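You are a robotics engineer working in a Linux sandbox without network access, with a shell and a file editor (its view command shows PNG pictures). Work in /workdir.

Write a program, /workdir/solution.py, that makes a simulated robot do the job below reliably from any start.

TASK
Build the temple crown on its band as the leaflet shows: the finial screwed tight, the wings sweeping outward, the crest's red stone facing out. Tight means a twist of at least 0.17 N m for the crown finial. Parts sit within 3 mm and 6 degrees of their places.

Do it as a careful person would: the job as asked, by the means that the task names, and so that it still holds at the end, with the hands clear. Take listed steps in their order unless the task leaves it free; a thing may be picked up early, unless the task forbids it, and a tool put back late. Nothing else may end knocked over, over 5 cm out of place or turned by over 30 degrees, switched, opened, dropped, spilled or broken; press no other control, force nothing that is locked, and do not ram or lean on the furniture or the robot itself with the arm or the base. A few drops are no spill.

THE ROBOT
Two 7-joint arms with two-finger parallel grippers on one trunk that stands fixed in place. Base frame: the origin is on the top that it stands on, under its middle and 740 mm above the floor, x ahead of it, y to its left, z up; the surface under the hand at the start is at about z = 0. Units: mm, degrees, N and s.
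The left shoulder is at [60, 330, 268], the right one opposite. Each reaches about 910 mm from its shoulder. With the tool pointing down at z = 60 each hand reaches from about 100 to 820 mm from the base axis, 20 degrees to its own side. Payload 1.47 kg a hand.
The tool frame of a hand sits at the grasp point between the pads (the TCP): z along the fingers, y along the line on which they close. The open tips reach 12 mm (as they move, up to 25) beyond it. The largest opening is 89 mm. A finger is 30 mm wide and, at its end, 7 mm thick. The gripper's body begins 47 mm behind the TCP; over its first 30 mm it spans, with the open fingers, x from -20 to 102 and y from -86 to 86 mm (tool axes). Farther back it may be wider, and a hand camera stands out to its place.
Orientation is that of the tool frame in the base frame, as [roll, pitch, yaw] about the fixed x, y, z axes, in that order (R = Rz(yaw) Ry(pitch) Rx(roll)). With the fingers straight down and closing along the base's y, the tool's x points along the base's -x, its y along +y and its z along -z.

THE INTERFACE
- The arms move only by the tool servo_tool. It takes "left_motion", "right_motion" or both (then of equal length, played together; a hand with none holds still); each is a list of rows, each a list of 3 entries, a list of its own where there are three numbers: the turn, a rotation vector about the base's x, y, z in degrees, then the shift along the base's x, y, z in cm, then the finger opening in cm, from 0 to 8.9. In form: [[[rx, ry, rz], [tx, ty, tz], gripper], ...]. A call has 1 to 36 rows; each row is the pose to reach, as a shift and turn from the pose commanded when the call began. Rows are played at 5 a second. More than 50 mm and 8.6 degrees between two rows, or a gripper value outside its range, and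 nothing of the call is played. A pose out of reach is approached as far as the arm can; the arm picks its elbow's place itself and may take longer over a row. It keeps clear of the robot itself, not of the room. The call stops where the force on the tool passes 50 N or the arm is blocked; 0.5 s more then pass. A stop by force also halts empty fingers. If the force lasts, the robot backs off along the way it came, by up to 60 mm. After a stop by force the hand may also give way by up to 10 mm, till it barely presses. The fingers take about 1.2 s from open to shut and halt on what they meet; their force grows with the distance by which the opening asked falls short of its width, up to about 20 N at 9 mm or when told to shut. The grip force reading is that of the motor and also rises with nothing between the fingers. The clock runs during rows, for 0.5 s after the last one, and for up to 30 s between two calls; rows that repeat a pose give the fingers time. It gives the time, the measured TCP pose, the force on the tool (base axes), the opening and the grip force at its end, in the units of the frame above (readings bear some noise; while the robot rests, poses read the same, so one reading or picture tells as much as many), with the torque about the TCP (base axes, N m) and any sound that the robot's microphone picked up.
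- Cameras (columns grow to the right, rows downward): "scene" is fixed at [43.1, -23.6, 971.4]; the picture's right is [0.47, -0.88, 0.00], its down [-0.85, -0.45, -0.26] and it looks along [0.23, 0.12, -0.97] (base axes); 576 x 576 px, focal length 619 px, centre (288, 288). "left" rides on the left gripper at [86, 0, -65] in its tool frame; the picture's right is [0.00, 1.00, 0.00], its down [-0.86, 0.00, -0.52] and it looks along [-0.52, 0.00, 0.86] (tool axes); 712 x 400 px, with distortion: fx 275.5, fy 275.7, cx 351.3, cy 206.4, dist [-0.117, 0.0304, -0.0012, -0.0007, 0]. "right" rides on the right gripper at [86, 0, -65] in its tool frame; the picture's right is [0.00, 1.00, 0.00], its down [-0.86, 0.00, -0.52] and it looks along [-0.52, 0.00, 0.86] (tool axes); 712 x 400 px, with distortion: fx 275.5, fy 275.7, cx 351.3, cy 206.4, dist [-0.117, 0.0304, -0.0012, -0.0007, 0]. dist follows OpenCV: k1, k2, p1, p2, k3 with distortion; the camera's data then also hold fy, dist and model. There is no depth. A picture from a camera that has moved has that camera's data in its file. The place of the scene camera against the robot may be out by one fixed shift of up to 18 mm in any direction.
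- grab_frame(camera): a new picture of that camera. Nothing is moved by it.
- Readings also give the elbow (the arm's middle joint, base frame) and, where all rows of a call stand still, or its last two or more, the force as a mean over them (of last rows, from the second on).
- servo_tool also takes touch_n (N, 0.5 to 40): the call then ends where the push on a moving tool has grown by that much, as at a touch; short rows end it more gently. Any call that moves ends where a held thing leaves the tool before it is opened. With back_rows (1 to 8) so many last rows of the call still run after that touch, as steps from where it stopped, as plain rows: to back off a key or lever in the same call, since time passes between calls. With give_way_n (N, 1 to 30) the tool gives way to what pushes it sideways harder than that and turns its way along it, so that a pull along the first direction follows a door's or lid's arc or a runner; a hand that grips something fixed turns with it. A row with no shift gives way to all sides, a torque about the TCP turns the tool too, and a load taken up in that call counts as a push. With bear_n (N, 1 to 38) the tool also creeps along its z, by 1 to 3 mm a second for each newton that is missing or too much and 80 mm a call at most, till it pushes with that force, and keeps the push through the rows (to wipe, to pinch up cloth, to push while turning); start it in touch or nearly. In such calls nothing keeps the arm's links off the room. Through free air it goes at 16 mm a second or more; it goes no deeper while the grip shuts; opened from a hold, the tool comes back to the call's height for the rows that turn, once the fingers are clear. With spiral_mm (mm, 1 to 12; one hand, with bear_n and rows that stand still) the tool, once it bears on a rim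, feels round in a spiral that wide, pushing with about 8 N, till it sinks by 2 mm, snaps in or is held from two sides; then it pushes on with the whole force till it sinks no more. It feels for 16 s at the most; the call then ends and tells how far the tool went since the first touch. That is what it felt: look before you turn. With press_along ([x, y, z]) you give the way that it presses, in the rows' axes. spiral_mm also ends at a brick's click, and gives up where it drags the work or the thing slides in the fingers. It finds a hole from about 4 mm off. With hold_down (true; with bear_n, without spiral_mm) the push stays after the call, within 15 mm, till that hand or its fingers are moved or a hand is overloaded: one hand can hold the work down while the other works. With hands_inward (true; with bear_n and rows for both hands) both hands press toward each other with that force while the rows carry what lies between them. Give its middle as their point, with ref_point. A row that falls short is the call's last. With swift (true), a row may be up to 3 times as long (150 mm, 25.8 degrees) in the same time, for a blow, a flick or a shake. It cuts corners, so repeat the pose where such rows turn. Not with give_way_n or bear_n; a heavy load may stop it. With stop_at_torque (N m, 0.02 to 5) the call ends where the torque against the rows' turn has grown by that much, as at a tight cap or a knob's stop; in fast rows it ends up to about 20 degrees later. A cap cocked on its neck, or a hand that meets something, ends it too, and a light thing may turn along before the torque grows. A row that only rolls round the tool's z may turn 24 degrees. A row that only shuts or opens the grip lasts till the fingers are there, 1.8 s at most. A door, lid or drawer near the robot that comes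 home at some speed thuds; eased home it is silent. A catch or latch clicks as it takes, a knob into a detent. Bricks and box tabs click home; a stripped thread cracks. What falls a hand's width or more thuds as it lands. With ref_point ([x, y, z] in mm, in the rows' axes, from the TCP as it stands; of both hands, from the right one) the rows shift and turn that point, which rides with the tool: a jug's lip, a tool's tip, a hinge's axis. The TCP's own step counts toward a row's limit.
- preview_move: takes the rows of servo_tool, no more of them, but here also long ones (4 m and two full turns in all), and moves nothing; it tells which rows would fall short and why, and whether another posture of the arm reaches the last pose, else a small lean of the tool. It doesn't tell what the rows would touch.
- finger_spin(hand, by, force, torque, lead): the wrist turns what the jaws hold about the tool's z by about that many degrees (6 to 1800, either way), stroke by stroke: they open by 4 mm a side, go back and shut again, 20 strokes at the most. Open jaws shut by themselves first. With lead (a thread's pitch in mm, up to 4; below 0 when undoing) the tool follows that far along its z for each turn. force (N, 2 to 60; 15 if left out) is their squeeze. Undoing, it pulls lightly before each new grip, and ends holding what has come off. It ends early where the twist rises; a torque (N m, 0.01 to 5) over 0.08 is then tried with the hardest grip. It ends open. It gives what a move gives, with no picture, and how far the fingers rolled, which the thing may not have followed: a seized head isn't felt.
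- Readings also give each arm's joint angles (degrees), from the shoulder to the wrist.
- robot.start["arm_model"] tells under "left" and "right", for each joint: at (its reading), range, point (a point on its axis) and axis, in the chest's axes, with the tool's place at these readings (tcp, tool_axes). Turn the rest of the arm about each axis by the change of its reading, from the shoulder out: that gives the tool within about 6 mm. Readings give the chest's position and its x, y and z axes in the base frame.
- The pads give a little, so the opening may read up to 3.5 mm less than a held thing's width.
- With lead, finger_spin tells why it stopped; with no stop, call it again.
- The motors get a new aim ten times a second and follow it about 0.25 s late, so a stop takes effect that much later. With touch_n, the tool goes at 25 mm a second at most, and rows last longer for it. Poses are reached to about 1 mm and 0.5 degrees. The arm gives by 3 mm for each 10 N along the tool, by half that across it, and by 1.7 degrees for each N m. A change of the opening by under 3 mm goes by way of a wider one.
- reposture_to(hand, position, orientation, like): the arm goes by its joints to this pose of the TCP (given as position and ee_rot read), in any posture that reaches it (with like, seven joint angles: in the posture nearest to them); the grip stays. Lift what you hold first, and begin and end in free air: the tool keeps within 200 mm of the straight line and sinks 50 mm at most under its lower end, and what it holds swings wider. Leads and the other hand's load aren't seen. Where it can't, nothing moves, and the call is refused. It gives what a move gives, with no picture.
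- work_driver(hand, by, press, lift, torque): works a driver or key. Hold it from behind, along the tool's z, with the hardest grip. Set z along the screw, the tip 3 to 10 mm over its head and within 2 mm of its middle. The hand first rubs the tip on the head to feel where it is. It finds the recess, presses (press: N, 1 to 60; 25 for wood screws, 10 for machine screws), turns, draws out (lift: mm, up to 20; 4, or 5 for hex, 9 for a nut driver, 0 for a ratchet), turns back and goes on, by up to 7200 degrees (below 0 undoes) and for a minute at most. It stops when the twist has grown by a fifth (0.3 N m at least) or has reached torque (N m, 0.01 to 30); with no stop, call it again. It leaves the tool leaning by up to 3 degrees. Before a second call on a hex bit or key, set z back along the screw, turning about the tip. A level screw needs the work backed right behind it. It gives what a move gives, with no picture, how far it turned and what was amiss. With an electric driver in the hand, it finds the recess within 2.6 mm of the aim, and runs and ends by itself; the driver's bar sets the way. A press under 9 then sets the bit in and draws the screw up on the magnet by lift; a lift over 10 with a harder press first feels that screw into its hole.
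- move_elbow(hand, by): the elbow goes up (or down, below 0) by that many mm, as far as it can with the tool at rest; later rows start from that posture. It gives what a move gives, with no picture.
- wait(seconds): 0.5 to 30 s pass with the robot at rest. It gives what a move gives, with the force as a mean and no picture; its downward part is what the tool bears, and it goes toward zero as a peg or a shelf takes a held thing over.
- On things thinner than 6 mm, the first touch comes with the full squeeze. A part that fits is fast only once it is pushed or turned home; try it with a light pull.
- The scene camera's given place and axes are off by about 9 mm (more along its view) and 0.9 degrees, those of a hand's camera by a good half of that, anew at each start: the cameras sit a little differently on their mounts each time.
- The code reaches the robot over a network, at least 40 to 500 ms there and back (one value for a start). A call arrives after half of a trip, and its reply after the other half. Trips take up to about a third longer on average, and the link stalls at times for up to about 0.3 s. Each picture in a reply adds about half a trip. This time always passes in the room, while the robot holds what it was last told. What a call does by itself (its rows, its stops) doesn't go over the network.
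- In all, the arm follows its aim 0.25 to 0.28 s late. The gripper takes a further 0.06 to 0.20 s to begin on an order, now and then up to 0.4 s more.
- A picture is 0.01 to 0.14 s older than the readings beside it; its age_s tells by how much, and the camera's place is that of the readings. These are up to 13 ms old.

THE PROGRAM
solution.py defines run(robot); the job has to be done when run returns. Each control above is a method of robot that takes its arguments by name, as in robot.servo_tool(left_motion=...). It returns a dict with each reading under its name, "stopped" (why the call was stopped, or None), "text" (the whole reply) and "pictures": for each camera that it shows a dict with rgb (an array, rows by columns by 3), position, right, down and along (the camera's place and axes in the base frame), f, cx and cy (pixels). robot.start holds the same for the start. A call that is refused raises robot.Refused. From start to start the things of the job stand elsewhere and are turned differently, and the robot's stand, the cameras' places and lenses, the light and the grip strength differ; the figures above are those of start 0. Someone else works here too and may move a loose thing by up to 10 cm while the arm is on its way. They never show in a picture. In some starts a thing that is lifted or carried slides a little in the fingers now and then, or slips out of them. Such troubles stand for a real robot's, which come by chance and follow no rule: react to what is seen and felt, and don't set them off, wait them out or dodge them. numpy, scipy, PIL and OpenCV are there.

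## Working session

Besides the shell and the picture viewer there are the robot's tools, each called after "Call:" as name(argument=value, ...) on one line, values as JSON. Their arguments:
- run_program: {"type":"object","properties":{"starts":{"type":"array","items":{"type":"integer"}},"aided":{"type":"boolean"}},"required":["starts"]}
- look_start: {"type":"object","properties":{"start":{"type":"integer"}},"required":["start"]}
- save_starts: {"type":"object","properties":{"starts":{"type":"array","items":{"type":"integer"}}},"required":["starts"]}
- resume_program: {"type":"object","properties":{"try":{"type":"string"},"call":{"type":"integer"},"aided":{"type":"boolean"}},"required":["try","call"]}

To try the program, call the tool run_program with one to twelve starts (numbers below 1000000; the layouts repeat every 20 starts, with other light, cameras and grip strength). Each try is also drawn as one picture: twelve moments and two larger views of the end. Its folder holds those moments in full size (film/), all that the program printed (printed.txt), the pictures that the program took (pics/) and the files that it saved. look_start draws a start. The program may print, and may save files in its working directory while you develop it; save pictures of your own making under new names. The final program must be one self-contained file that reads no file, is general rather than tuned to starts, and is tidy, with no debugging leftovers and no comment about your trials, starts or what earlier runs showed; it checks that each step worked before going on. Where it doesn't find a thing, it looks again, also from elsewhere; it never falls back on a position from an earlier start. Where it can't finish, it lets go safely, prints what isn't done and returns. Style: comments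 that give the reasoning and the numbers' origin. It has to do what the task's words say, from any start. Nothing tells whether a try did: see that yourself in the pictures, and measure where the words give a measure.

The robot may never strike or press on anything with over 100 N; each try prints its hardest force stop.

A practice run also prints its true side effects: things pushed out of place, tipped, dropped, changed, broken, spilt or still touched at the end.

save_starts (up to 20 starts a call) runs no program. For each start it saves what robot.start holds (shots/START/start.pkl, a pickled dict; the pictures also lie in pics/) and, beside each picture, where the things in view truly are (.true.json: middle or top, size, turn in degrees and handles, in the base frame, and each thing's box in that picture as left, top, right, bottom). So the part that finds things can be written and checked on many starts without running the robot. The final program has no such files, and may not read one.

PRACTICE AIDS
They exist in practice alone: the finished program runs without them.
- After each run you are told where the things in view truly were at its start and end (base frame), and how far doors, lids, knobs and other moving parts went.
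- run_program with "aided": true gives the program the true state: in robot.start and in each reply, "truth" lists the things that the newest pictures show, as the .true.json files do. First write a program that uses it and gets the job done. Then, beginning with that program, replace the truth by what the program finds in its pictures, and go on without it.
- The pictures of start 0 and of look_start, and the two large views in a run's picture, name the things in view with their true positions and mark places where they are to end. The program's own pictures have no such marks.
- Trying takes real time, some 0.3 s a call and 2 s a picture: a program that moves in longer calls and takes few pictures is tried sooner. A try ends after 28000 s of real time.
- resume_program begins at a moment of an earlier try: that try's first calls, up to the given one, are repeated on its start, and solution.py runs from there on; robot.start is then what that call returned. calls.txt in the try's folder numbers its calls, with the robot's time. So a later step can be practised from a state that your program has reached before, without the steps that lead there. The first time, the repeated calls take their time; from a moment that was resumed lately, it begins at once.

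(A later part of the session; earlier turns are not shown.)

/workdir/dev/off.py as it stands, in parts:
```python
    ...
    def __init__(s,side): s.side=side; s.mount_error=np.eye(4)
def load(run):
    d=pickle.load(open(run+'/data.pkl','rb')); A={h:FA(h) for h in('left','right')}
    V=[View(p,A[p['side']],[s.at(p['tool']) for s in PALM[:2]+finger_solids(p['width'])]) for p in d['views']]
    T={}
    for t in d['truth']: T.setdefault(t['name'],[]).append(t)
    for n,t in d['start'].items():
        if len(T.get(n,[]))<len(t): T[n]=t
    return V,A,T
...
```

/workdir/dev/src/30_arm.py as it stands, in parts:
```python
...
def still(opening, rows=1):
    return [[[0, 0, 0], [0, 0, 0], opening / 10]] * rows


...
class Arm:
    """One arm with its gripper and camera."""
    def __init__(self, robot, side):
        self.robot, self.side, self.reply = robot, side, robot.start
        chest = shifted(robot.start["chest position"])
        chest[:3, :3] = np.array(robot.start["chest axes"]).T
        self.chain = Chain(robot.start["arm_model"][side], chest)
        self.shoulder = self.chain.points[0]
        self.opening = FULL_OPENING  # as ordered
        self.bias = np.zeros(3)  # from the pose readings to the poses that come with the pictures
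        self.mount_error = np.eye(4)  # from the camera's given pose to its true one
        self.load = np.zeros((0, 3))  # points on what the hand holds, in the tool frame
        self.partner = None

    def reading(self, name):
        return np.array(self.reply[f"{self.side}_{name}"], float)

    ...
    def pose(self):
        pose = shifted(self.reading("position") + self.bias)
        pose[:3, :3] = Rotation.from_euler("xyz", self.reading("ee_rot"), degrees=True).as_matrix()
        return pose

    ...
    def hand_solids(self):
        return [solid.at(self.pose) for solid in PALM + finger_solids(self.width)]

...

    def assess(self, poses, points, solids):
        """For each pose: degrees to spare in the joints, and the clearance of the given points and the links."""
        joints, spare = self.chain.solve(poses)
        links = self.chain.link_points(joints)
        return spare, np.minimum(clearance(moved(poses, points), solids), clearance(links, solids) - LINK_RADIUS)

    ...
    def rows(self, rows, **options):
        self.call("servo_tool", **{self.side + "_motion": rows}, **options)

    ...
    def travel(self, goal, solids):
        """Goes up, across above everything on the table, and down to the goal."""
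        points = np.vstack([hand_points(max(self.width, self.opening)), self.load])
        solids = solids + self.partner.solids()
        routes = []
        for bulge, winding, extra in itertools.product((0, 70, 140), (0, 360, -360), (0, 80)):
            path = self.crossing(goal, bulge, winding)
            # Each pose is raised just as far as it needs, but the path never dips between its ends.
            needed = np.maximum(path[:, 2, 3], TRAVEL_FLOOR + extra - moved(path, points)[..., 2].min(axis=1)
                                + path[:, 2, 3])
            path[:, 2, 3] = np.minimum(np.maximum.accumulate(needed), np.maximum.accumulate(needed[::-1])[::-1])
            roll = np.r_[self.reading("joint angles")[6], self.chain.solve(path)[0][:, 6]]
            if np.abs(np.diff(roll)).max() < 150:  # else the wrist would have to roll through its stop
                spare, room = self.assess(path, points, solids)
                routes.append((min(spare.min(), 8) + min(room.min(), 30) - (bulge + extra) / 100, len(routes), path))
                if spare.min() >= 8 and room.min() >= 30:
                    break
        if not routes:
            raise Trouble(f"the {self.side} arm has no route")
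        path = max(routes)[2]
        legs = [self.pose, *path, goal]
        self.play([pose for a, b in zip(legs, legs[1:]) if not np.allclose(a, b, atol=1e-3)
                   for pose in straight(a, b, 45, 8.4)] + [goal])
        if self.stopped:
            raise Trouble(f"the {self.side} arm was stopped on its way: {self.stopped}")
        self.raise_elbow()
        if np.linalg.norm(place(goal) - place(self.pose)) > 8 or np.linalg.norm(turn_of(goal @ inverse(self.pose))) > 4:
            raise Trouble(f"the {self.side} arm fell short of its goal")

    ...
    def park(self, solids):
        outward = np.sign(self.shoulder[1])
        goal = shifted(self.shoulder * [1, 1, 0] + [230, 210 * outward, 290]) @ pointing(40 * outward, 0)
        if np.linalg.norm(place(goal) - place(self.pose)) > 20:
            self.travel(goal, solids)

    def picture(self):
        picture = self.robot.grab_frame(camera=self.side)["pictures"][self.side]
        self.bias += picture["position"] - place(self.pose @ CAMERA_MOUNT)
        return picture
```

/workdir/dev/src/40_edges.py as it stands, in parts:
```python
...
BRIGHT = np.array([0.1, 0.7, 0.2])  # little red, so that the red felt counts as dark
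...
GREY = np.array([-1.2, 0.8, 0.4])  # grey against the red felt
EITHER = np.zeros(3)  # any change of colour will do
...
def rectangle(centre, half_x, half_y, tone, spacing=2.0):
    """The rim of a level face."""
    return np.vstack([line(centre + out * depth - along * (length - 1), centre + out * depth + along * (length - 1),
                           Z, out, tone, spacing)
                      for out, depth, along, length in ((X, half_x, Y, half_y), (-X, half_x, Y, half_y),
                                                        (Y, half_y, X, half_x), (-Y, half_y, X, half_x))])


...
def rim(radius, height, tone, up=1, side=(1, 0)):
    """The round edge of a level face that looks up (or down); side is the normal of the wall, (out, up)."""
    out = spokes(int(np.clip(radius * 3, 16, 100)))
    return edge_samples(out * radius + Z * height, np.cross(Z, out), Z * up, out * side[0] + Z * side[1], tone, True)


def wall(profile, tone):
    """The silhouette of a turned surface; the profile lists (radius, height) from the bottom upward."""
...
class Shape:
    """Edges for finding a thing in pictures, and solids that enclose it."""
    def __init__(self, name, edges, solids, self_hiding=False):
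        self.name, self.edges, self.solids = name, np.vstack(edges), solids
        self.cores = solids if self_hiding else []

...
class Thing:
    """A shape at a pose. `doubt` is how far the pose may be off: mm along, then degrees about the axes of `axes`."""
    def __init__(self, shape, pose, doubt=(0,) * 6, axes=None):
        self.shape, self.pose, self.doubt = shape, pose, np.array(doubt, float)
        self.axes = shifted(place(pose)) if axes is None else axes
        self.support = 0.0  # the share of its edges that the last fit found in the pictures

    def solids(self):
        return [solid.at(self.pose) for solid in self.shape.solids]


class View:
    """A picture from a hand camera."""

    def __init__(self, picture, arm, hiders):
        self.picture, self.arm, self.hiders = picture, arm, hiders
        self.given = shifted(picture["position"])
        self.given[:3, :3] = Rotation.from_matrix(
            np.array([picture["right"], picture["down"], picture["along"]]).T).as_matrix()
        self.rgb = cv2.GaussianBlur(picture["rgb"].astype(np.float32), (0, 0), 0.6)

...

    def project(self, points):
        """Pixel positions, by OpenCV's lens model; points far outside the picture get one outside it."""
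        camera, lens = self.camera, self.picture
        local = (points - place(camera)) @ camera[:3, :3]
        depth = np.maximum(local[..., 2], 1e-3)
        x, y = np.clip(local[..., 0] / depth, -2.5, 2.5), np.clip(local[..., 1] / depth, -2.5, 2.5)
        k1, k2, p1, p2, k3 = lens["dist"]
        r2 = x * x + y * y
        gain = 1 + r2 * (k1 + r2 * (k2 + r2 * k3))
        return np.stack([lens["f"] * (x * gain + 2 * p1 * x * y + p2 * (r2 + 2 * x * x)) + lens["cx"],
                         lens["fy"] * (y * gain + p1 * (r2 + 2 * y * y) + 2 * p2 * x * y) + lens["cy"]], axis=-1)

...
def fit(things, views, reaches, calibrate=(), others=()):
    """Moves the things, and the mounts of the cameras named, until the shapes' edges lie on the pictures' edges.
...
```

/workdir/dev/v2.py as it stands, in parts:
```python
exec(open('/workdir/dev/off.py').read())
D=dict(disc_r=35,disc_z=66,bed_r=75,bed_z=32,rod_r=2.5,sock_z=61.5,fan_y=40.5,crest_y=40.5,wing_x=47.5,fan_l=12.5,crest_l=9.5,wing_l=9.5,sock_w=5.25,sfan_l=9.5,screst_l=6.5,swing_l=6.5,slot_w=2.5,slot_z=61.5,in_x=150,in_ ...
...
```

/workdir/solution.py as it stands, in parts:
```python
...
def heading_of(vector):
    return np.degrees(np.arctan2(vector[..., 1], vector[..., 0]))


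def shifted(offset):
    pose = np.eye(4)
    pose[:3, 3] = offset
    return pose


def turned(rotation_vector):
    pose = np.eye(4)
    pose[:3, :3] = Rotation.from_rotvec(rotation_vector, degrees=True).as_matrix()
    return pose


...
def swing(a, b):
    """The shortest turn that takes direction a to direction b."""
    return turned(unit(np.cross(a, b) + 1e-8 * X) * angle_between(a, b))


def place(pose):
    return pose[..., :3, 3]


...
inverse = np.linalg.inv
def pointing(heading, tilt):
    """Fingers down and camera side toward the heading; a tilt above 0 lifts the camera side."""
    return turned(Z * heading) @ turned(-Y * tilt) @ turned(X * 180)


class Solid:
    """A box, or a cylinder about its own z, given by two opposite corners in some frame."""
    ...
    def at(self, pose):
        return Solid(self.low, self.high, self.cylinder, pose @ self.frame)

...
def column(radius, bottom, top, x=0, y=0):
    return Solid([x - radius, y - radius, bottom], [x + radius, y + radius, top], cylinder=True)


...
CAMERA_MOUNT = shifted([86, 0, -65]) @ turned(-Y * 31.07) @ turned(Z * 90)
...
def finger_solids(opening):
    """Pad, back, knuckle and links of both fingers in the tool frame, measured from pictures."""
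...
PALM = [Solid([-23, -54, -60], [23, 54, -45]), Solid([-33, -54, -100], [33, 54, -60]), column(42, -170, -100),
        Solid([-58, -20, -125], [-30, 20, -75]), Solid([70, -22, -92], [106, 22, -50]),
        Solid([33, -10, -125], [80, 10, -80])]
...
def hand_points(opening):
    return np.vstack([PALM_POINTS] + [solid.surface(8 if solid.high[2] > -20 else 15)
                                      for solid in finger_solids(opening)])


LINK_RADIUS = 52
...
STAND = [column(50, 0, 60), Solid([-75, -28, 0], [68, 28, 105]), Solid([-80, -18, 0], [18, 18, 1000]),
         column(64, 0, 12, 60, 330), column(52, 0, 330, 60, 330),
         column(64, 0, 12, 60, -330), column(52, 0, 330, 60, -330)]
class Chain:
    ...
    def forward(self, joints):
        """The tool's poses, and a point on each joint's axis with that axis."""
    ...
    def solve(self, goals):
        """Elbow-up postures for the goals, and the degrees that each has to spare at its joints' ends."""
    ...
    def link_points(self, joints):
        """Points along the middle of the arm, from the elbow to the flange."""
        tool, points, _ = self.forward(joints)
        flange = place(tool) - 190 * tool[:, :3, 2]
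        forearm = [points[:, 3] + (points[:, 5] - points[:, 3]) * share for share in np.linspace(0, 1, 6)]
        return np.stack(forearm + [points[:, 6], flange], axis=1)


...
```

```bash
cd /workdir; python3 dev/v2.py read .1 | head -2
python3 - <<'E'
import re
s=open('/workdir/dev/src/40_edges.py').read()
a=s.index('    def __init__(self, picture, arm, hiders):'); b=s.index('    def project(self')
s=s[:a]+'''    def __init__(self, picture, arm, tool, hiders):
        self.picture, self.arm, self.tool, self.hiders = picture, arm, tool, hiders
        self.rgb = cv2.GaussianBlur(picture["rgb"].astype(np.float32), (0, 0), 0.6)

    @property
    def camera(self):
        # The tool's reading is good to 0.2 mm; the place that comes with a picture only to 1 mm.
        return self.tool @ CAMERA_MOUNT @ self.arm.mount_error

'''+s[b:]
open('/workdir/dev/src/40_edges.py','w').write(s)
s=open('/workdir/dev/src/30_arm.py').read()
s=s.replace('''        self.bias = np.zeros(3)  # from the pose readings to the poses that come with the pictures
''','').replace(' + self.bias)',')')
a=s.index('    def picture(self):')
s=s[:a]+'''    def look(self):
        picture = self.robot.grab_frame(camera=self.side)["pictures"][self.side]
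        return View(picture, self, self.pose, self.hand_solids() + self.partner.solids())

'''
s=s.replace('''            roll = np.r_[self.reading("joint angles")[6], self.chain.solve(path)[0][:, 6]]
            if np.abs(np.diff(roll)).max() < 150:  # else the wrist would have to roll through its stop
''','''            roll = np.unwrap(np.r_[self.reading("joint angles")[6], self.chain.solve(path)[0][:, 6]], period=360)
            if abs(roll[-1]) < 180:  # else the wrist would have to roll through its stop
''')
open('/workdir/dev/src/30_arm.py','w').write(s)
s=open('/workdir/dev/off.py').read()
s=s.replace("V=[View(p,A[p['side']],[s.at(p['tool']) for s in PALM[:2]+finger_solids(p['width'])]) for p in d['views']]","V=[mkview(p,A[p['side']],shifted(-p.get('bias',np.zeros(3)))@p['tool'],p['width']) for p in d['views']]")
s=s.replace("def load(run):","def mkview(p,a,tool,w): return View(p,a,tool,[s.at(tool) for s in PALM[:2]+finger_solids(w)])\ndef load(run):")
s+='''
def calibrated(run):
    V,A,T=load(run); t=T['bedded crown band'][0]; b=T['red work board'][0]
    band=Thing(BAND,shifted([*t['centre'][:2],0])@turned(Z*t['yaw']),(3,3,0,0,0,3)); board=Thing(BOARD,shifted([*b['centre'][:2],0]),(3,3,0,0,0,1))
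    fit([band,board],V,(12,8,5,3,2,1.5,1.5),list(A.values())); return V,A,T,band,board
def old(run,name,A):
    p=pickle.load(open(f'/workdir/runs/{run}/{name}.pkl','rb'))
    if 'tools' in p:
        Ts={}
        for h,(t,R) in p['tools'].items(): M=shifted(t); M[:3,:3]=R; Ts[h]=M
        h=min(Ts,key=lambda h:np.linalg.norm(place(Ts[h]@CAMERA_MOUNT)-p['position'])); v=mkview(p,A[h],Ts[h],p['widths'][h]); v.tools=Ts; return v
    C=shifted(p['position']); C[:3,:3]=Rotation.from_matrix(np.array([p['right'],p['down'],p['along']]).T).as_matrix()
    return lambda h: mkview(p,A[h],C@inverse(CAMERA_MOUNT),89)
def rect(v,o,ex,ey,w,h,res):
    u,vv=np.meshgrid(np.arange(-w/2,w/2,1/res),np.arange(h/2,-h/2,-1/res))
    uv=v.project(np.array(o)+u[...,None]*np.array(ex)+vv[...,None]*np.array(ey)).astype('f4')
    return cv2.remap(v.picture['rgb'],uv[...,0],uv[...,1],cv2.INTER_CUBIC)
def grid(im,w,h,res,step=10):
    im=im.copy()
    for u in np.arange(-(w//2//step)*step,w/2,step):
        for v in np.arange(-(h//2//step)*step,h/2,step):
            cv2.drawMarker(im,(int(round((u+w/2)*res)),int(round((h/2-v)*res))),(0,255,255) if u and v else (0,255,0),cv2.MARKER_CROSS,5)
    return im
'''
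open('/workdir/dev/off.py','w').write(s)
E
cat > dev/src/50_shapes.py <<'E'

# --------------------------------------------------------------------------- the crown's parts
# All sizes were measured from calibrated hand camera pictures.

BOARD_TOP = 12
BOARD = Shape("board", [rectangle(Z * BOARD_TOP, 149.9, 309.9, -BRIGHT, 10),
                        rectangle(Z * 11.2, 159.8, 319.7, BRIGHT, 10)], [])

# The band's frame: z up from the table, the crest's socket toward -y.
ROD_TOP, SOCKET_TOP, SOCKET_FLOOR = 158, 60, 47
SOCKETS = [(0, 40, 12.4), (47.5, 0, 9.4), (-47.5, 0, 9.4), (0, -40, 9.4)]  # x, y, half the length
BAND = Shape("band",
             [rim(35.1, 64.9, BRIGHT), rim(75.1, 32.8, GREY), wall([(2.6, 75), (2.6, 140)], EITHER)]
             + [rectangle(np.array([x, y, SOCKET_TOP - 0.3]), half, 5.25, BRIGHT) for x, y, half in SOCKETS]
             + [rectangle(np.array([x, y, SOCKET_TOP + 0.2]), half - 2.9, 2.35, -BRIGHT) for x, y, half in SOCKETS],
             [column(75, BOARD_TOP, 33), column(35.5, 33, 65), column(3, 65, ROD_TOP)]
             + [Solid([x - half, y - 5.25, 44], [x + half, y + 5.25, SOCKET_TOP]) for x, y, half in SOCKETS],
             self_hiding=True)

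E
cat > dev/s3.py <<'E'

import pickle,builtins
np.set_printoptions(precision=1,suppress=True,linewidth=200)
LEAF=[Solid([0,-900,-100],[400,900,400],frame=shifted([495,0,0])@turned(Y*33))]
LOG=open("log.txt","w")
def print(*a): builtins.print(*a,file=LOG,flush=True)
def run(robot):
    L,R=Arm(robot,'left'),Arm(robot,'right'); L.partner,R.partner=R,L
    solids=STAND+LEAF; data=[]
    T={}
    for t in robot.start['truth']: T.setdefault(t['name'],[]).append(t)
    B=np.array(T['bedded crown band'][0]['centre'],float); B[2]=60
    Yb=T['red work board'][0]['centre'][1]
    things=[Solid([-999,-999,0],[999,999,14]),Solid([0,Yb+325,0],[999,999,155]),Solid([0,-999,0],[999,Yb-325,45]),column(76,0,70,*B[:2]),column(6,0,160,*B[:2])]
    for n,ts in T.items():
        for t in ts:
            if ('crown' in n or 'crest' in n) and 'band' not in n and 'leaflet' not in n: things.append(column(t['size'][0]/2,0,t['foot_top_z'][1],*t['centre'][:2]))
    def shot(arm,goals,tag):
        goals=np.array(goals); pts=hand_points(89)
        spare,room=arm.assess(goals,pts,solids+arm.partner.solids()+things)
        sc=np.minimum(spare,12)+np.minimum(room,15)-np.arange(len(goals))*.01; k=np.argmax(sc)
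        if spare[k]<5 or room[k]<12: print('skip',tag); return
        try: arm.travel(goals[k],solids)
        except Trouble as e: print('TROUBLE',e)
        arm.rows(still(89,2))
        p=dict(arm.look().picture); p.update(side=arm.side,tag=tag,tool=arm.pose,width=arm.width,joints=arm.reading('joint angles')); data.append(p)
        print(tag,arm.side[0],k,'spare %.0f room %.0f'%(spare[k],room[k]),place(goals[k]),'err',place(arm.pose-goals[k]),arm.reading('joint angles').round(),arm.reply['clock'])
    def aim(target,head,tilt,dist,off=0):
        Rt=pointing(head,tilt); C=Rt@CAMERA_MOUNT@turned(X*off)
        return shifted(target-C[:3,2]*dist-place(C))@Rt
    L.park(solids); arm=R
    az=heading_of(B-arm.shoulder)
    for rel,tilt,dist in((-140,5,240),(-70,0,240),(0,31,260),(0,-5,240),(70,0,240),(140,5,240)):
        shot(arm,[aim(B,az+rel+d,tilt+e,dist) for d in(0,10,-10,20,-20,30,-30) for e in(0,-10,10,-20)],'orbit')
    for n in('large crown tier','medium crown tier','small crown tier','crown finial'):
        c=np.array(T[n][0]['centre'],float); az=heading_of(c-arm.shoulder)
        for rel,tilt in((-90,-30),(0,-10),(100,-30)):
            shot(arm,[aim(c,az+rel+d,tilt+e,dist,-15) for dist in(125,150) for e in(0,10) for d in(0,15,-15,30,-30,45,-45)],n)
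    for n,i in(('round crown fan',0),('crown wing',0),('crown wing',1),('leaf crest',0)):
        c=np.array(T[n][i]['centre'],float)
        for head in(0,155,-155):
            shot(arm,[aim(c,head+d,tilt,dist,-15) for dist in(150,175) for tilt in(-30,-20,-10) for d in(0,15,-15,30,-30)],n+str(i))
    arm.park(solids)
    pickle.dump(dict(views=data,truth=robot.grab_frame(camera='scene')['truth'],start=T),open('data.pkl','wb'))
E
python3 - <<'E'
s=open('/workdir/dev/src/30_arm.py').read()
a=s.index('    def solids(self):'); b=s.index('    def assess(')
s=s[:a]+'''    def solids(self):
        joints = self.reading("joint angles")[None]
        # The upper arm leaves the shoulder sideways, along the second joint's axis.
        side = self.chain.forward(joints)[2][0, 1]
        links = np.vstack([self.shoulder, self.shoulder + 130 * side, self.chain.link_points(joints)[0]])
        return self.hand_solids() + [column(LINK_RADIUS, 0, np.linalg.norm(b - a)).at(shifted(a) @ swing(Z, b - a))
                                     for a, b in zip(links, links[1:])]

'''+s[b:]
s=s.replace("[230, 210 * outward, 290]) @ pointing(40 * outward, 0)","[150, 360 * outward, 290]) @ pointing(30 * outward, 0)")
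open('/workdir/dev/src/30_arm.py','w').write(s)
E
cat dev/src/[1-5]0*.py dev/s3.py > solution.py
```

```text
{'disc_r': 35.11, 'disc_z': 64.98, 'bed_r': 75.07, 'bed_z': 32.83, 'rod_r': 2.62, 'sock_z': 59.68, 'fan_y': 39.97, 'crest_y': 40.01, 'wing_x': 47.47, 'fan_l': 12.36, 'crest_l': 9.34, 'wing_l': 9.38, 'sock_w': 5.25, 'sfan_l': 9.51, 'screst_l': 6.5, 'swing_l': 6.48, 'slot_w': 2.33, 'slot_z': 60.24, 'in_x': 149.86, 'in_y': 309.93, 'out_x': 159.79, 'out_y': 319.69, 'in_z': 12.06, 'out_z': 11.24}
f,k1 % if free [-0.    0.03] per view shift sd [0.15 0.21 0.2 ]
```

Call:
run_program(starts=[3,7,16], aided=true)

```text
start 3: the program ran to its end; ended at 166 s after 80 calls; force stops 0; side effects: none; picture: runs/013_start3/film.png
truly, at the start (base frame, mm): bedded crown band middle [336.0, 40.0, 85.0], turned -63.0 degrees; large crown tier middle [278.0, 306.0, 28.0], turned 24.0 degrees; medium crown tier middle [130.0, 140.0, 14.0], turned 134.0 degrees; small crown tier middle [268.0, 174.0, 24.0], turned -172.0 degrees; round crown fan middle [355.0, -150.0, 60.0], turned -90.0 degrees; leaf crest middle [195.0, -150.0, 48.0], turned -90.0 degrees; crown wing middle [275.0, -105.0, 46.0], turned -90.0 degrees; crown wing middle [275.0, -205.0, 46.0], turned -90.0 degrees; crown finial middle [418.0, 216.0, 33.0], turned -21.0 degrees; crown leaflet middle [610.0, -25.0, 133.0], turned -90.0 degrees; yellow polishing cloth middle [541.0, 441.0, 20.0]; washing basket middle [385.0, 494.0, 30.0], turned -90.0 degrees; pink polishing cloth middle [539.0, 544.0, 27.0]; blue work t-shirt middle [299.0, 490.0, 50.0]; red work board middle [320.0, 50.0, 13.0], turned -90.0 degrees; folded blue t-shirt middle [345.0, -436.0, 29.0], turned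 -90.0 degrees
truly, at the end (base frame, mm): bedded crown band middle [336.0, 40.0, 85.0], turned -63.0 degrees; large crown tier middle [278.0, 306.0, 28.0], turned 24.0 degrees; medium crown tier middle [130.0, 140.0, 14.0], turned 134.0 degrees; small crown tier middle [268.0, 174.0, 24.0], turned -172.0 degrees; round crown fan middle [355.0, -150.0, 60.0], turned -90.0 degrees; leaf crest middle [195.0, -150.0, 48.0], turned -90.0 degrees; crown wing middle [275.0, -105.0, 46.0], turned -90.0 degrees; crown wing middle [275.0, -205.0, 46.0], turned -90.0 degrees; crown finial middle [418.0, 216.0, 33.0], turned -21.0 degrees; wooden cloth tray middle [355.0, 695.0, 10.0], turned 0.0 degrees; blue work t-shirt middle [299.0, 490.0, 50.0]; washing basket middle [385.0, 494.0, 30.0], turned -90.0 degrees; folded blue t-shirt middle [345.0, -436.0, 29.0], turned -90.0 degrees; folded blue t-shirt middle [359.0, -434.0, 9.0], turned -91.0 degrees; pink polishing cloth middle [539.0, 544.0, 27.0]

start 7: the program ran to its end; ended at 169 s after 73 calls; force stops 0; side effects: none; picture: runs/013_start7/film.png
truly, at the start (base frame, mm): bedded crown band middle [260.0, -50.0, 85.0], turned -90.0 degrees; large crown tier middle [445.0, -58.0, 28.0], turned 45.0 degrees; medium crown tier middle [137.0, 101.0, 14.0], turned 62.0 degrees; small crown tier middle [352.0, 63.0, 24.0], turned 156.0 degrees; round crown fan middle [355.0, -250.0, 60.0], turned -90.0 degrees; leaf crest middle [195.0, -250.0, 48.0], turned -90.0 degrees; crown wing middle [275.0, -205.0, 46.0], turned -90.0 degrees; crown wing middle [275.0, -305.0, 46.0], turned -90.0 degrees; crown finial middle [163.0, 236.0, 33.0], turned -48.0 degrees; crown leaflet middle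 [604.0, 3.0, 133.0], turned -89.0 degrees; red work board middle [320.0, -50.0, 13.0], turned -90.0 degrees; yellow polishing cloth middle [541.0, 341.0, 20.0]; washing basket middle [385.0, 394.0, 30.0], turned -90.0 degrees; blue work t-shirt middle [299.0, 391.0, 50.0]; folded blue t-shirt middle [346.0, -536.0, 29.0], turned -89.0 degrees; folded blue t-shirt middle [359.0, -534.0, 9.0], turned -91.0 degrees
truly, at the end (base frame, mm): bedded crown band middle [260.0, -50.0, 85.0], turned -90.0 degrees; large crown tier middle [445.0, -58.0, 28.0], turned 45.0 degrees; medium crown tier middle [137.0, 101.0, 14.0], turned 62.0 degrees; small crown tier middle [352.0, 63.0, 24.0], turned 156.0 degrees; round crown fan middle [355.0, -250.0, 60.0], turned -90.0 degrees; leaf crest middle [195.0, -250.0, 48.0], turned -90.0 degrees; crown wing middle [275.0, -205.0, 46.0], turned -90.0 degrees; crown wing middle [275.0, -305.0, 46.0], turned -90.0 degrees; crown finial middle [163.0, 236.0, 33.0], turned -48.0 degrees; folded blue t-shirt middle [346.0, -536.0, 29.0], turned -89.0 degrees; wooden cloth tray middle [355.0, 595.0, 10.0], turned 0.0 degrees; folded blue t-shirt middle [359.0, -534.0, 9.0], turned -91.0 degrees; blue work t-shirt middle [299.0, 391.0, 50.0]; washing basket middle [385.0, 394.0, 30.0], turned -90.0 degrees

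start 16: the program ran to its end; ended at 194 s after 78 calls; force stops 0; side effects: none; picture: runs/013_start16/film.png
truly, at the start (base frame, mm): bedded crown band middle [382.0, -89.0, 85.0], turned 80.0 degrees; large crown tier middle [163.0, -74.0, 28.0], turned -96.0 degrees; medium crown tier middle [274.0, 41.0, 26.0], turned -99.0 degrees; small crown tier middle [426.0, 201.0, 24.0], turned -7.0 degrees; round crown fan middle [355.0, -250.0, 60.0], turned -90.0 degrees; leaf crest middle [195.0, -250.0, 48.0], turned -90.0 degrees; crown wing middle [275.0, -205.0, 46.0], turned -90.0 degrees; crown wing middle [275.0, -305.0, 46.0], turned -90.0 degrees; crown finial middle [244.0, 188.0, 33.0], turned -157.0 degrees; crown leaflet middle [611.0, -21.0, 133.0], turned -89.0 degrees; folded blue t-shirt middle [345.0, -536.0, 29.0], turned -90.0 degrees; folded blue t-shirt middle [359.0, -534.0, 9.0], turned -91.0 degrees; red work board middle [320.0, -50.0, 13.0], turned -90.0 degrees; yellow polishing cloth middle [541.0, 341.0, 20.0]; washing basket middle [385.0, 394.0, 30.0], turned -90.0 degrees; blue work t-shirt middle [299.0, 390.0, 50.0]
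truly, at the end (base frame, mm): bedded crown band middle [382.0, -89.0, 85.0], turned 80.0 degrees; large crown tier middle [163.0, -74.0, 28.0], turned -96.0 degrees; medium crown tier middle [274.0, 41.0, 26.0], turned -99.0 degrees; small crown tier middle [426.0, 201.0, 24.0], turned -7.0 degrees; round crown fan middle [355.0, -250.0, 60.0], turned -90.0 degrees; leaf crest middle [195.0, -250.0, 48.0], turned -90.0 degrees; crown wing middle [275.0, -205.0, 46.0], turned -90.0 degrees; crown wing middle [275.0, -305.0, 46.0], turned -90.0 degrees; crown finial middle [244.0, 188.0, 33.0], turned -157.0 degrees; folded blue t-shirt middle [345.0, -536.0, 29.0], turned -90.0 degrees; wooden cloth tray middle [355.0, 595.0, 10.0], turned 0.0 degrees; folded blue t-shirt middle [359.0, -534.0, 9.0], turned -91.0 degrees; blue work t-shirt middle [299.0, 390.0, 50.0]; washing basket middle [385.0, 394.0, 30.0], turned -90.0 degrees
```

```bash
cd /workdir; ls; ls dev dev/src; ls runs | tail -30; wc -l dev/src/*.py dev/off.py; cat runs/013_start3/log.txt | tail -40
```

```text
dev
mont.py
pics
runs
shots
solution.py
start0
tab.py
view
dev:
ba.py
base.py
chk.py
e1.py
e2.py
e3.py
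e4.py
e5.py
e6.py
e7.py
m1.py
m2.py
m3.py
m4.py
m5.py
mk.py
off.py
s1.py
s2.py
s3.py
src
t1.py
v1.py
v2.py
vis0.py

dev/src:
10_geometry.py
20_kinematics.py
30_arm.py
40_edges.py
50_shapes.py
002_start1
003_start0
004_start0
005_start0
006_start0
007_start0
008_start12
009_start7
010_start0
010_start15
010_start17
010_start2
011_start1
011_start10
011_start11
011_start12
011_start14
011_start18
011_start19
011_start5
011_start6
011_start8
012_start11
013_start16
013_start3
013_start7
  130 dev/src/10_geometry.py
   95 dev/src/20_kinematics.py
  164 dev/src/30_arm.py
  216 dev/src/40_edges.py
   19 dev/src/50_shapes.py
   56 dev/off.py
  680 total
orbit r 0 spare 34 room 48 [337.5  14.6 203.3] err [ 1. -1.  1.] [ 45.  -1.   7. 121.  -3.  63. 141.] 19.7
orbit r 0 spare 63 room 48 [372.3  29.1 200.6] err [-0.5  2.1  0.3] [ 42.   3.   7. 118.  -0.  59.  66.] 24.6
orbit r 0 spare 25 room 48 [312.1   8.  220. ] err [ 1.  -0.5 -1.1] [ 56. -26.  -4. 157.  -4.  18.   3.] 29.4
orbit r 0 spare 76 room 48 [365.9  80.1 196.7] err [-1.  -1.  -1.8] [ 57.  13.  -4. 105.   1.  67.  -1.] 33.3
orbit r 0 spare 63 room 48 [315.2  71.6 200.6] err [-1.4 -0.3  1.3] [ 55.   2.   3. 118.  -0.  59. -65.] 38.1
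orbit r 0 spare 34 room 48 [311.2  34.1 203.3] err [ 1.1  1.2 -0.2] [  51.   -0.    3.  121.    4.   64. -141.] 43.0
large crown tier r 11 spare 73 room 16 [285.4 297.6  47. ] err [1.7 1.3 3.8] [ 74.  46. -11.  84.  36.  48.  92.] 54.2
skip large crown tier
TROUBLE the right arm fell short of its goal
large crown tier r 19 spare 72 room 18 [246.8 283.3  50.8] err [  6.9   1.  263.5] [ 71.  17.   6.  89. -17.  55. -79.] 64.7
medium crown tier r 22 spare 65 room 12 [163.8 143.9  43.2] err [-0.1 -3.4  1.7] [ 73.  25.  -2. 116.  25.  51.  46.] 73.3
TROUBLE the right arm fell short of its goal
medium crown tier r 14 spare 71 room 20 [134.2 168.2  48.6] err [ 19.1 -16.5 254.2] [72.  9.  2. 93. 12. 87. 41.] 77.6
skip medium crown tier
skip small crown tier
TROUBLE the right arm fell short of its goal
small crown tier r 0 spare 82 room 16 [270.9 181.2  44.7] err [-116.3  -28.9  253.9] [72. 10.  2. 93. 12. 86. 41.] 79.9
TROUBLE the right arm fell short of its goal
small crown tier r 21 spare 70 room 22 [234.7 181.3  53.2] err [-80.1 -29.  245.4] [72. 10.  2. 93. 12. 86. 41.] 82.2
crown finial r 4 spare 77 room 17 [424.5 203.2  49.8] err [ 3.7 -1.3 -0.9] [ 57.  42. -11.  92.  51.  46.  76.] 88.4
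TROUBLE the right arm fell short of its goal
crown finial r 0 spare 54 room 25 [422.2 222.5  53.7] err [ -3.6  -4.2 167.5] [ 57.  61.  -5.  23.   6. 104.   9.] 95.2
crown finial r 1 spare 75 room 17 [403.8 218.1  49.8] err [ 1.8  1.  -1.1] [ 63.  43.   3.  90. -44.  47. -76.] 102.1
round crown fan0 r 18 spare 71 room 21 [ 409.5 -118.6   88.8] err [-5.2  0.1  2.6] [ 42.  23. -12. 111.   5.  78.  -2.] 110.2
round crown fan0 r 20 spare 19 room 17 [ 303.4 -125.9   99.3] err [ 2.4 -1.5 -2.8] [ 51. -18.  -3. 162. -36.  36. -78.] 117.6
round crown fan0 r 27 spare 13 room 13 [ 306.5 -158.5  108.6] err [ 4.   0.6 -2.5] [  52.  -28.  -18.  167.  -24.   33. -136.] 123.4
skip crown wing0
crown wing0 r 17 spare 31 room 15 [226.8 -64.6  74.8] err [-1.6  2.9  3.1] [ 42.  -4.  32. 150. -33.  51. -41.] 129.7
crown wing0 r 12 spare 11 room 22 [ 247.  -109.9   80.6] err [ 1.2 -2.3  2. ] [  55.  -25.   -5.  170.  -18.   28. -124.] 135.1
skip crown wing1
crown wing1 r 12 spare 7 room 12 [ 253.2 -186.7   80.6] err [-2.9 -0.7 -2.4] [ 39. -34.   5. 175. -12.  38. -87.] 140.7
skip crown wing1
leaf crest0 r 28 spare 23 room 19 [ 237.6 -125.4   96.6] err [ 2.2 -0.7  2.1] [ 35. -19.  12. 158.   9.  51.  10.] 148.8
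leaf crest0 r 7 spare 12 room 18 [ 168.9 -128.1   77.2] err [-0.7  2.8 -4.1] [ 62. -25.  16. 169. -16.  45. -52.] 156.0
skip leaf crest0
```

```bash
cd /workdir; cat dev/src/10_geometry.py dev/src/20_kinematics.py
```

```text
import itertools

import cv2
import numpy as np
from scipy.spatial.transform import Rotation

# --------------------------------------------------------------------------- geometry
# Lengths are in mm and angles in degrees. A pose is a 4 x 4 matrix.

X, Y, Z = np.eye(3)


def unit(vectors):
    return vectors / np.maximum(np.linalg.norm(vectors, axis=-1, keepdims=True), 1e-9)


def wrap(angle):
    return (angle + 180) % 360 - 180


def angle_between(a, b):
    return np.degrees(np.arctan2(np.linalg.norm(np.cross(a, b), axis=-1), np.sum(a * b, axis=-1)))


def heading_of(vector):
    return np.degrees(np.arctan2(vector[..., 1], vector[..., 0]))


def shifted(offset):
    pose = np.eye(4)
    pose[:3, 3] = offset
    return pose


def turned(rotation_vector):
    pose = np.eye(4)
    pose[:3, :3] = Rotation.from_rotvec(rotation_vector, degrees=True).as_matrix()
    return pose


def turn_of(pose):
    return Rotation.from_matrix(pose[..., :3, :3]).as_rotvec(degrees=True)


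def swing(a, b):
    """The shortest turn that takes direction a to direction b."""
    return turned(unit(np.cross(a, b) + 1e-8 * X) * angle_between(a, b))


def place(pose):
    return pose[..., :3, 3]


def moved(pose, points):
    return points @ np.swapaxes(pose[..., :3, :3], -1, -2) + place(pose)[..., None, :]


def between(start, goal, share):
    pose = turned(turn_of(goal @ inverse(start)) * share) @ start
    pose[:3, 3] = place(start) + (place(goal) - place(start)) * share
    return pose


inverse = np.linalg.inv


def pointing(heading, tilt):
    """Fingers down and camera side toward the heading; a tilt above 0 lifts the camera side."""
    return turned(Z * heading) @ turned(-Y * tilt) @ turned(X * 180)


class Solid:
    """A box, or a cylinder about its own z, given by two opposite corners in some frame."""

    def __init__(self, low, high, cylinder=False, frame=np.eye(4)):
        self.low, self.high, self.cylinder = np.minimum(low, high), np.maximum(low, high), cylinder
        self.frame, self.half = frame, (self.high - self.low) / 2
        self.middle = moved(frame, (self.high + self.low) / 2)[0]

    def at(self, pose):
        return Solid(self.low, self.high, self.cylinder, pose @ self.frame)

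    def distance(self, points):
        local = np.abs((points - self.middle) @ self.frame[:3, :3])
        x, y, z = local[..., 0], local[..., 1], local[..., 2] - self.half[2]
        if self.cylinder:
            x = np.hypot(x, y) - self.half[0]
            y = np.minimum(x, 0)
        else:
            x, y = x - self.half[0], y - self.half[1]
        outside = np.sqrt(np.maximum(x, 0) ** 2 + np.maximum(y, 0) ** 2 + np.maximum(z, 0) ** 2)
        return outside + np.minimum(np.maximum(np.maximum(x, y), z), 0)

    def hides(self, points, eye, margin):
        """Whether the solid, grown by the margin, lies between the eye and each point."""
        half = np.maximum(self.half + margin, 0.1)
        origin, ray = (points - self.middle) @ self.frame[:3, :3], (eye - points) @ self.frame[:3, :3] + 1e-9
        middle, reach = -origin / ray, half / np.abs(ray)
        if self.cylinder:
            length = np.sum(ray[:, :2] ** 2, axis=1, keepdims=True)
            middle[:, :2] = -np.sum((origin * ray)[:, :2], axis=1, keepdims=True) / length
            room = half[0] ** 2 - np.sum((origin + middle * ray)[:, :2] ** 2, axis=1, keepdims=True)
            reach[:, :2] = np.sign(room) * np.sqrt(np.abs(room) / length)
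        return np.maximum((middle - reach).max(axis=1), 0) < np.minimum((middle + reach).min(axis=1), 1)

    def surface(self, spacing):
        counts = np.ceil(2 * self.half / spacing).astype(int) + 1
        grid = np.array(list(itertools.product(*[np.linspace(-1, 1, n) for n in counts])))
        grid = grid[np.abs(grid).max(axis=1) == 1]
        if self.cylinder:
            grid[:, :2] = unit(grid[:, :2]) * np.abs(grid[:, :2]).max(axis=1, keepdims=True)
        return (grid * self.half) @ self.frame[:3, :3].T + self.middle


def column(radius, bottom, top, x=0, y=0):
    return Solid([x - radius, y - radius, bottom], [x + radius, y + radius, top], cylinder=True)


def clearance(points, solids):
    """The least distance from each set of points (last but one axis) to any of the solids."""
    least = np.full(points.shape[:-2], FAR)
    low, high = points.reshape(-1, 3).min(axis=0), points.reshape(-1, 3).max(axis=0)
    for solid in solids:
        if solid.distance((low + high) / 2) < np.linalg.norm(high - low) / 2 + FAR:
            least = np.minimum(least, solid.distance(points).min(axis=-1))
    return least


FAR = 100.0  # no clearance needs to be known beyond this


# --------------------------------------------------------------------------- the robot's shape

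FULL_OPENING = 89
# The hand camera in the tool frame, as specified; columns: right, down, along, place.
CAMERA_MOUNT = shifted([86, 0, -65]) @ turned(-Y * 31.07) @ turned(Z * 90)


def fingertip(opening):
    """How far the tips reach past the TCP: they swing on 55 mm links, from 12 mm open to 25 mm shut."""
    return np.sqrt(55 ** 2 - (opening / 2 - 9) ** 2) - 30


def finger_solids(opening):
    """Pad, back, knuckle and links of both fingers in the tool frame, measured from pictures."""
    gap, tip, linkage = opening / 2, fingertip(opening), 54 + 0.4 * opening
    return [Solid([-width, side * gap, tip - back], [width, side * outer, tip - front])
            for side in (1, -1)
            for width, outer, back, front in ((16, gap + 7, 41, 0), (9, gap + 14, 45, 8), (15, gap + 20, 60, 41),
                                              (8, gap + 30, 70, 48), (15, linkage, 100, 60))]


# The gripper's body in three steps, its plug, and the camera with its stalk.
PALM = [Solid([-23, -54, -60], [23, 54, -45]), Solid([-33, -54, -100], [33, 54, -60]), column(42, -170, -100),
        Solid([-58, -20, -125], [-30, 20, -75]), Solid([70, -22, -92], [106, 22, -50]),
        Solid([33, -10, -125], [80, 10, -80])]
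PALM_POINTS = np.vstack([solid.surface(18) for solid in PALM])


def hand_points(opening):
    return np.vstack([PALM_POINTS] + [solid.surface(8 if solid.high[2] > -20 else 15)
                                      for solid in finger_solids(opening)])


LINK_RADIUS = 52
# The camera mast (foot, bracket, pole) and the two arms' columns.
STAND = [column(50, 0, 60), Solid([-75, -28, 0], [68, 28, 105]), Solid([-80, -18, 0], [18, 18, 1000]),
         column(64, 0, 12, 60, 330), column(52, 0, 330, 60, 330),
         column(64, 0, 12, 60, -330), column(52, 0, 330, 60, -330)]


class Chain:
    """The kinematics of one arm, from robot.start["arm_model"], for many postures at once."""

    def __init__(self, model, chest):
        self.zero, self.limits = np.array(model["at"]), np.array(model["range"])
        self.points = moved(chest, np.array(model["point"]))
        self.axes = unit(np.array(model["axis"])) @ chest[:3, :3].T
        tool = shifted(model["tcp"])
        tool[:3, :3] = Rotation.from_matrix(np.array(model["tool_axes"]).T).as_matrix()
        self.tool = chest @ tool

    def forward(self, joints):
        """The tool's poses, and a point on each joint's axis with that axis."""
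        pose, points, axes = np.tile(np.eye(4), (len(joints), 1, 1)), [], []
        for point, axis, angle in zip(self.points, self.axes, (joints - self.zero).T):
            points.append(pose[:, :3, :3] @ point + place(pose))
            axes.append(pose[:, :3, :3] @ axis)
            step = np.tile(np.eye(4), (len(joints), 1, 1))
            step[:, :3, :3] = Rotation.from_rotvec(np.outer(angle, axis), degrees=True).as_matrix()
            step[:, :3, 3] = point - step[:, :3, :3] @ point
            pose = pose @ step
        return pose @ self.tool, np.stack(points, axis=1), np.stack(axes, axis=1)

    def solve(self, goals):
        """Elbow-up postures for the goals, and the degrees that each has to spare at its joints' ends."""
        joints = np.tile([0.0, -10, 0, 120, 0, 70, 0], (len(goals), 1))
        wrists = place(goals) - 200 * goals[:, :3, 2]
        joints[:, 0] = heading_of(wrists - self.points[0]) * np.sign(self.axes[0, 2])
        # Damped least squares for the place and the direction of the tool. The freedom that is
        # left goes into keeping the upper arm (joint 3) and the forearm (joint 5) unrolled.
        unroll = np.diag([0, 0, 1, 0, 0.25, 0]) * 1e-3
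        for _ in range(30):
            tool, points, axes = self.forward(joints)
            along = tool[:, None, :3, 2]
            jacobian = np.concatenate([np.cross(axes, place(tool)[:, None] - points) / 150,
                                       np.cross(axes, along)], axis=2)[:, :6]
            error = np.concatenate([(place(goals) - place(tool)) / 150, goals[:, :3, 2] - along[:, 0]], axis=1)
            normal = jacobian @ np.swapaxes(jacobian, 1, 2) + unroll + 2e-3 * np.eye(6)
            pull = jacobian @ error[..., None] - (np.radians(joints[:, :6]) @ unroll)[..., None]
            step = np.degrees(np.linalg.solve(normal, pull)[..., 0])
            joints[:, :6] += step / np.maximum(1, np.abs(step).max(axis=1, keepdims=True) / 15)
        tool, _, axes = self.forward(joints)
        joints[:, 6] = np.sum(turn_of(goals @ inverse(tool)) * axes[:, 6], axis=1)
        spare = np.minimum(joints - self.limits[:, 0], self.limits[:, 1] - joints).min(axis=1)
        missed = np.linalg.norm(place(goals) - place(tool), axis=1) + angle_between(goals[:, :3, 2], tool[:, :3, 2])
        return joints, np.where(missed < 3, spare, -missed)

    def link_points(self, joints):
        """Points along the middle of the arm, from the elbow to the flange."""
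        tool, points, _ = self.forward(joints)
        flange = place(tool) - 190 * tool[:, :3, 2]
        forearm = [points[:, 3] + (points[:, 5] - points[:, 3]) * share for share in np.linspace(0, 1, 6)]
        return np.stack(forearm + [points[:, 6], flange], axis=1)
```

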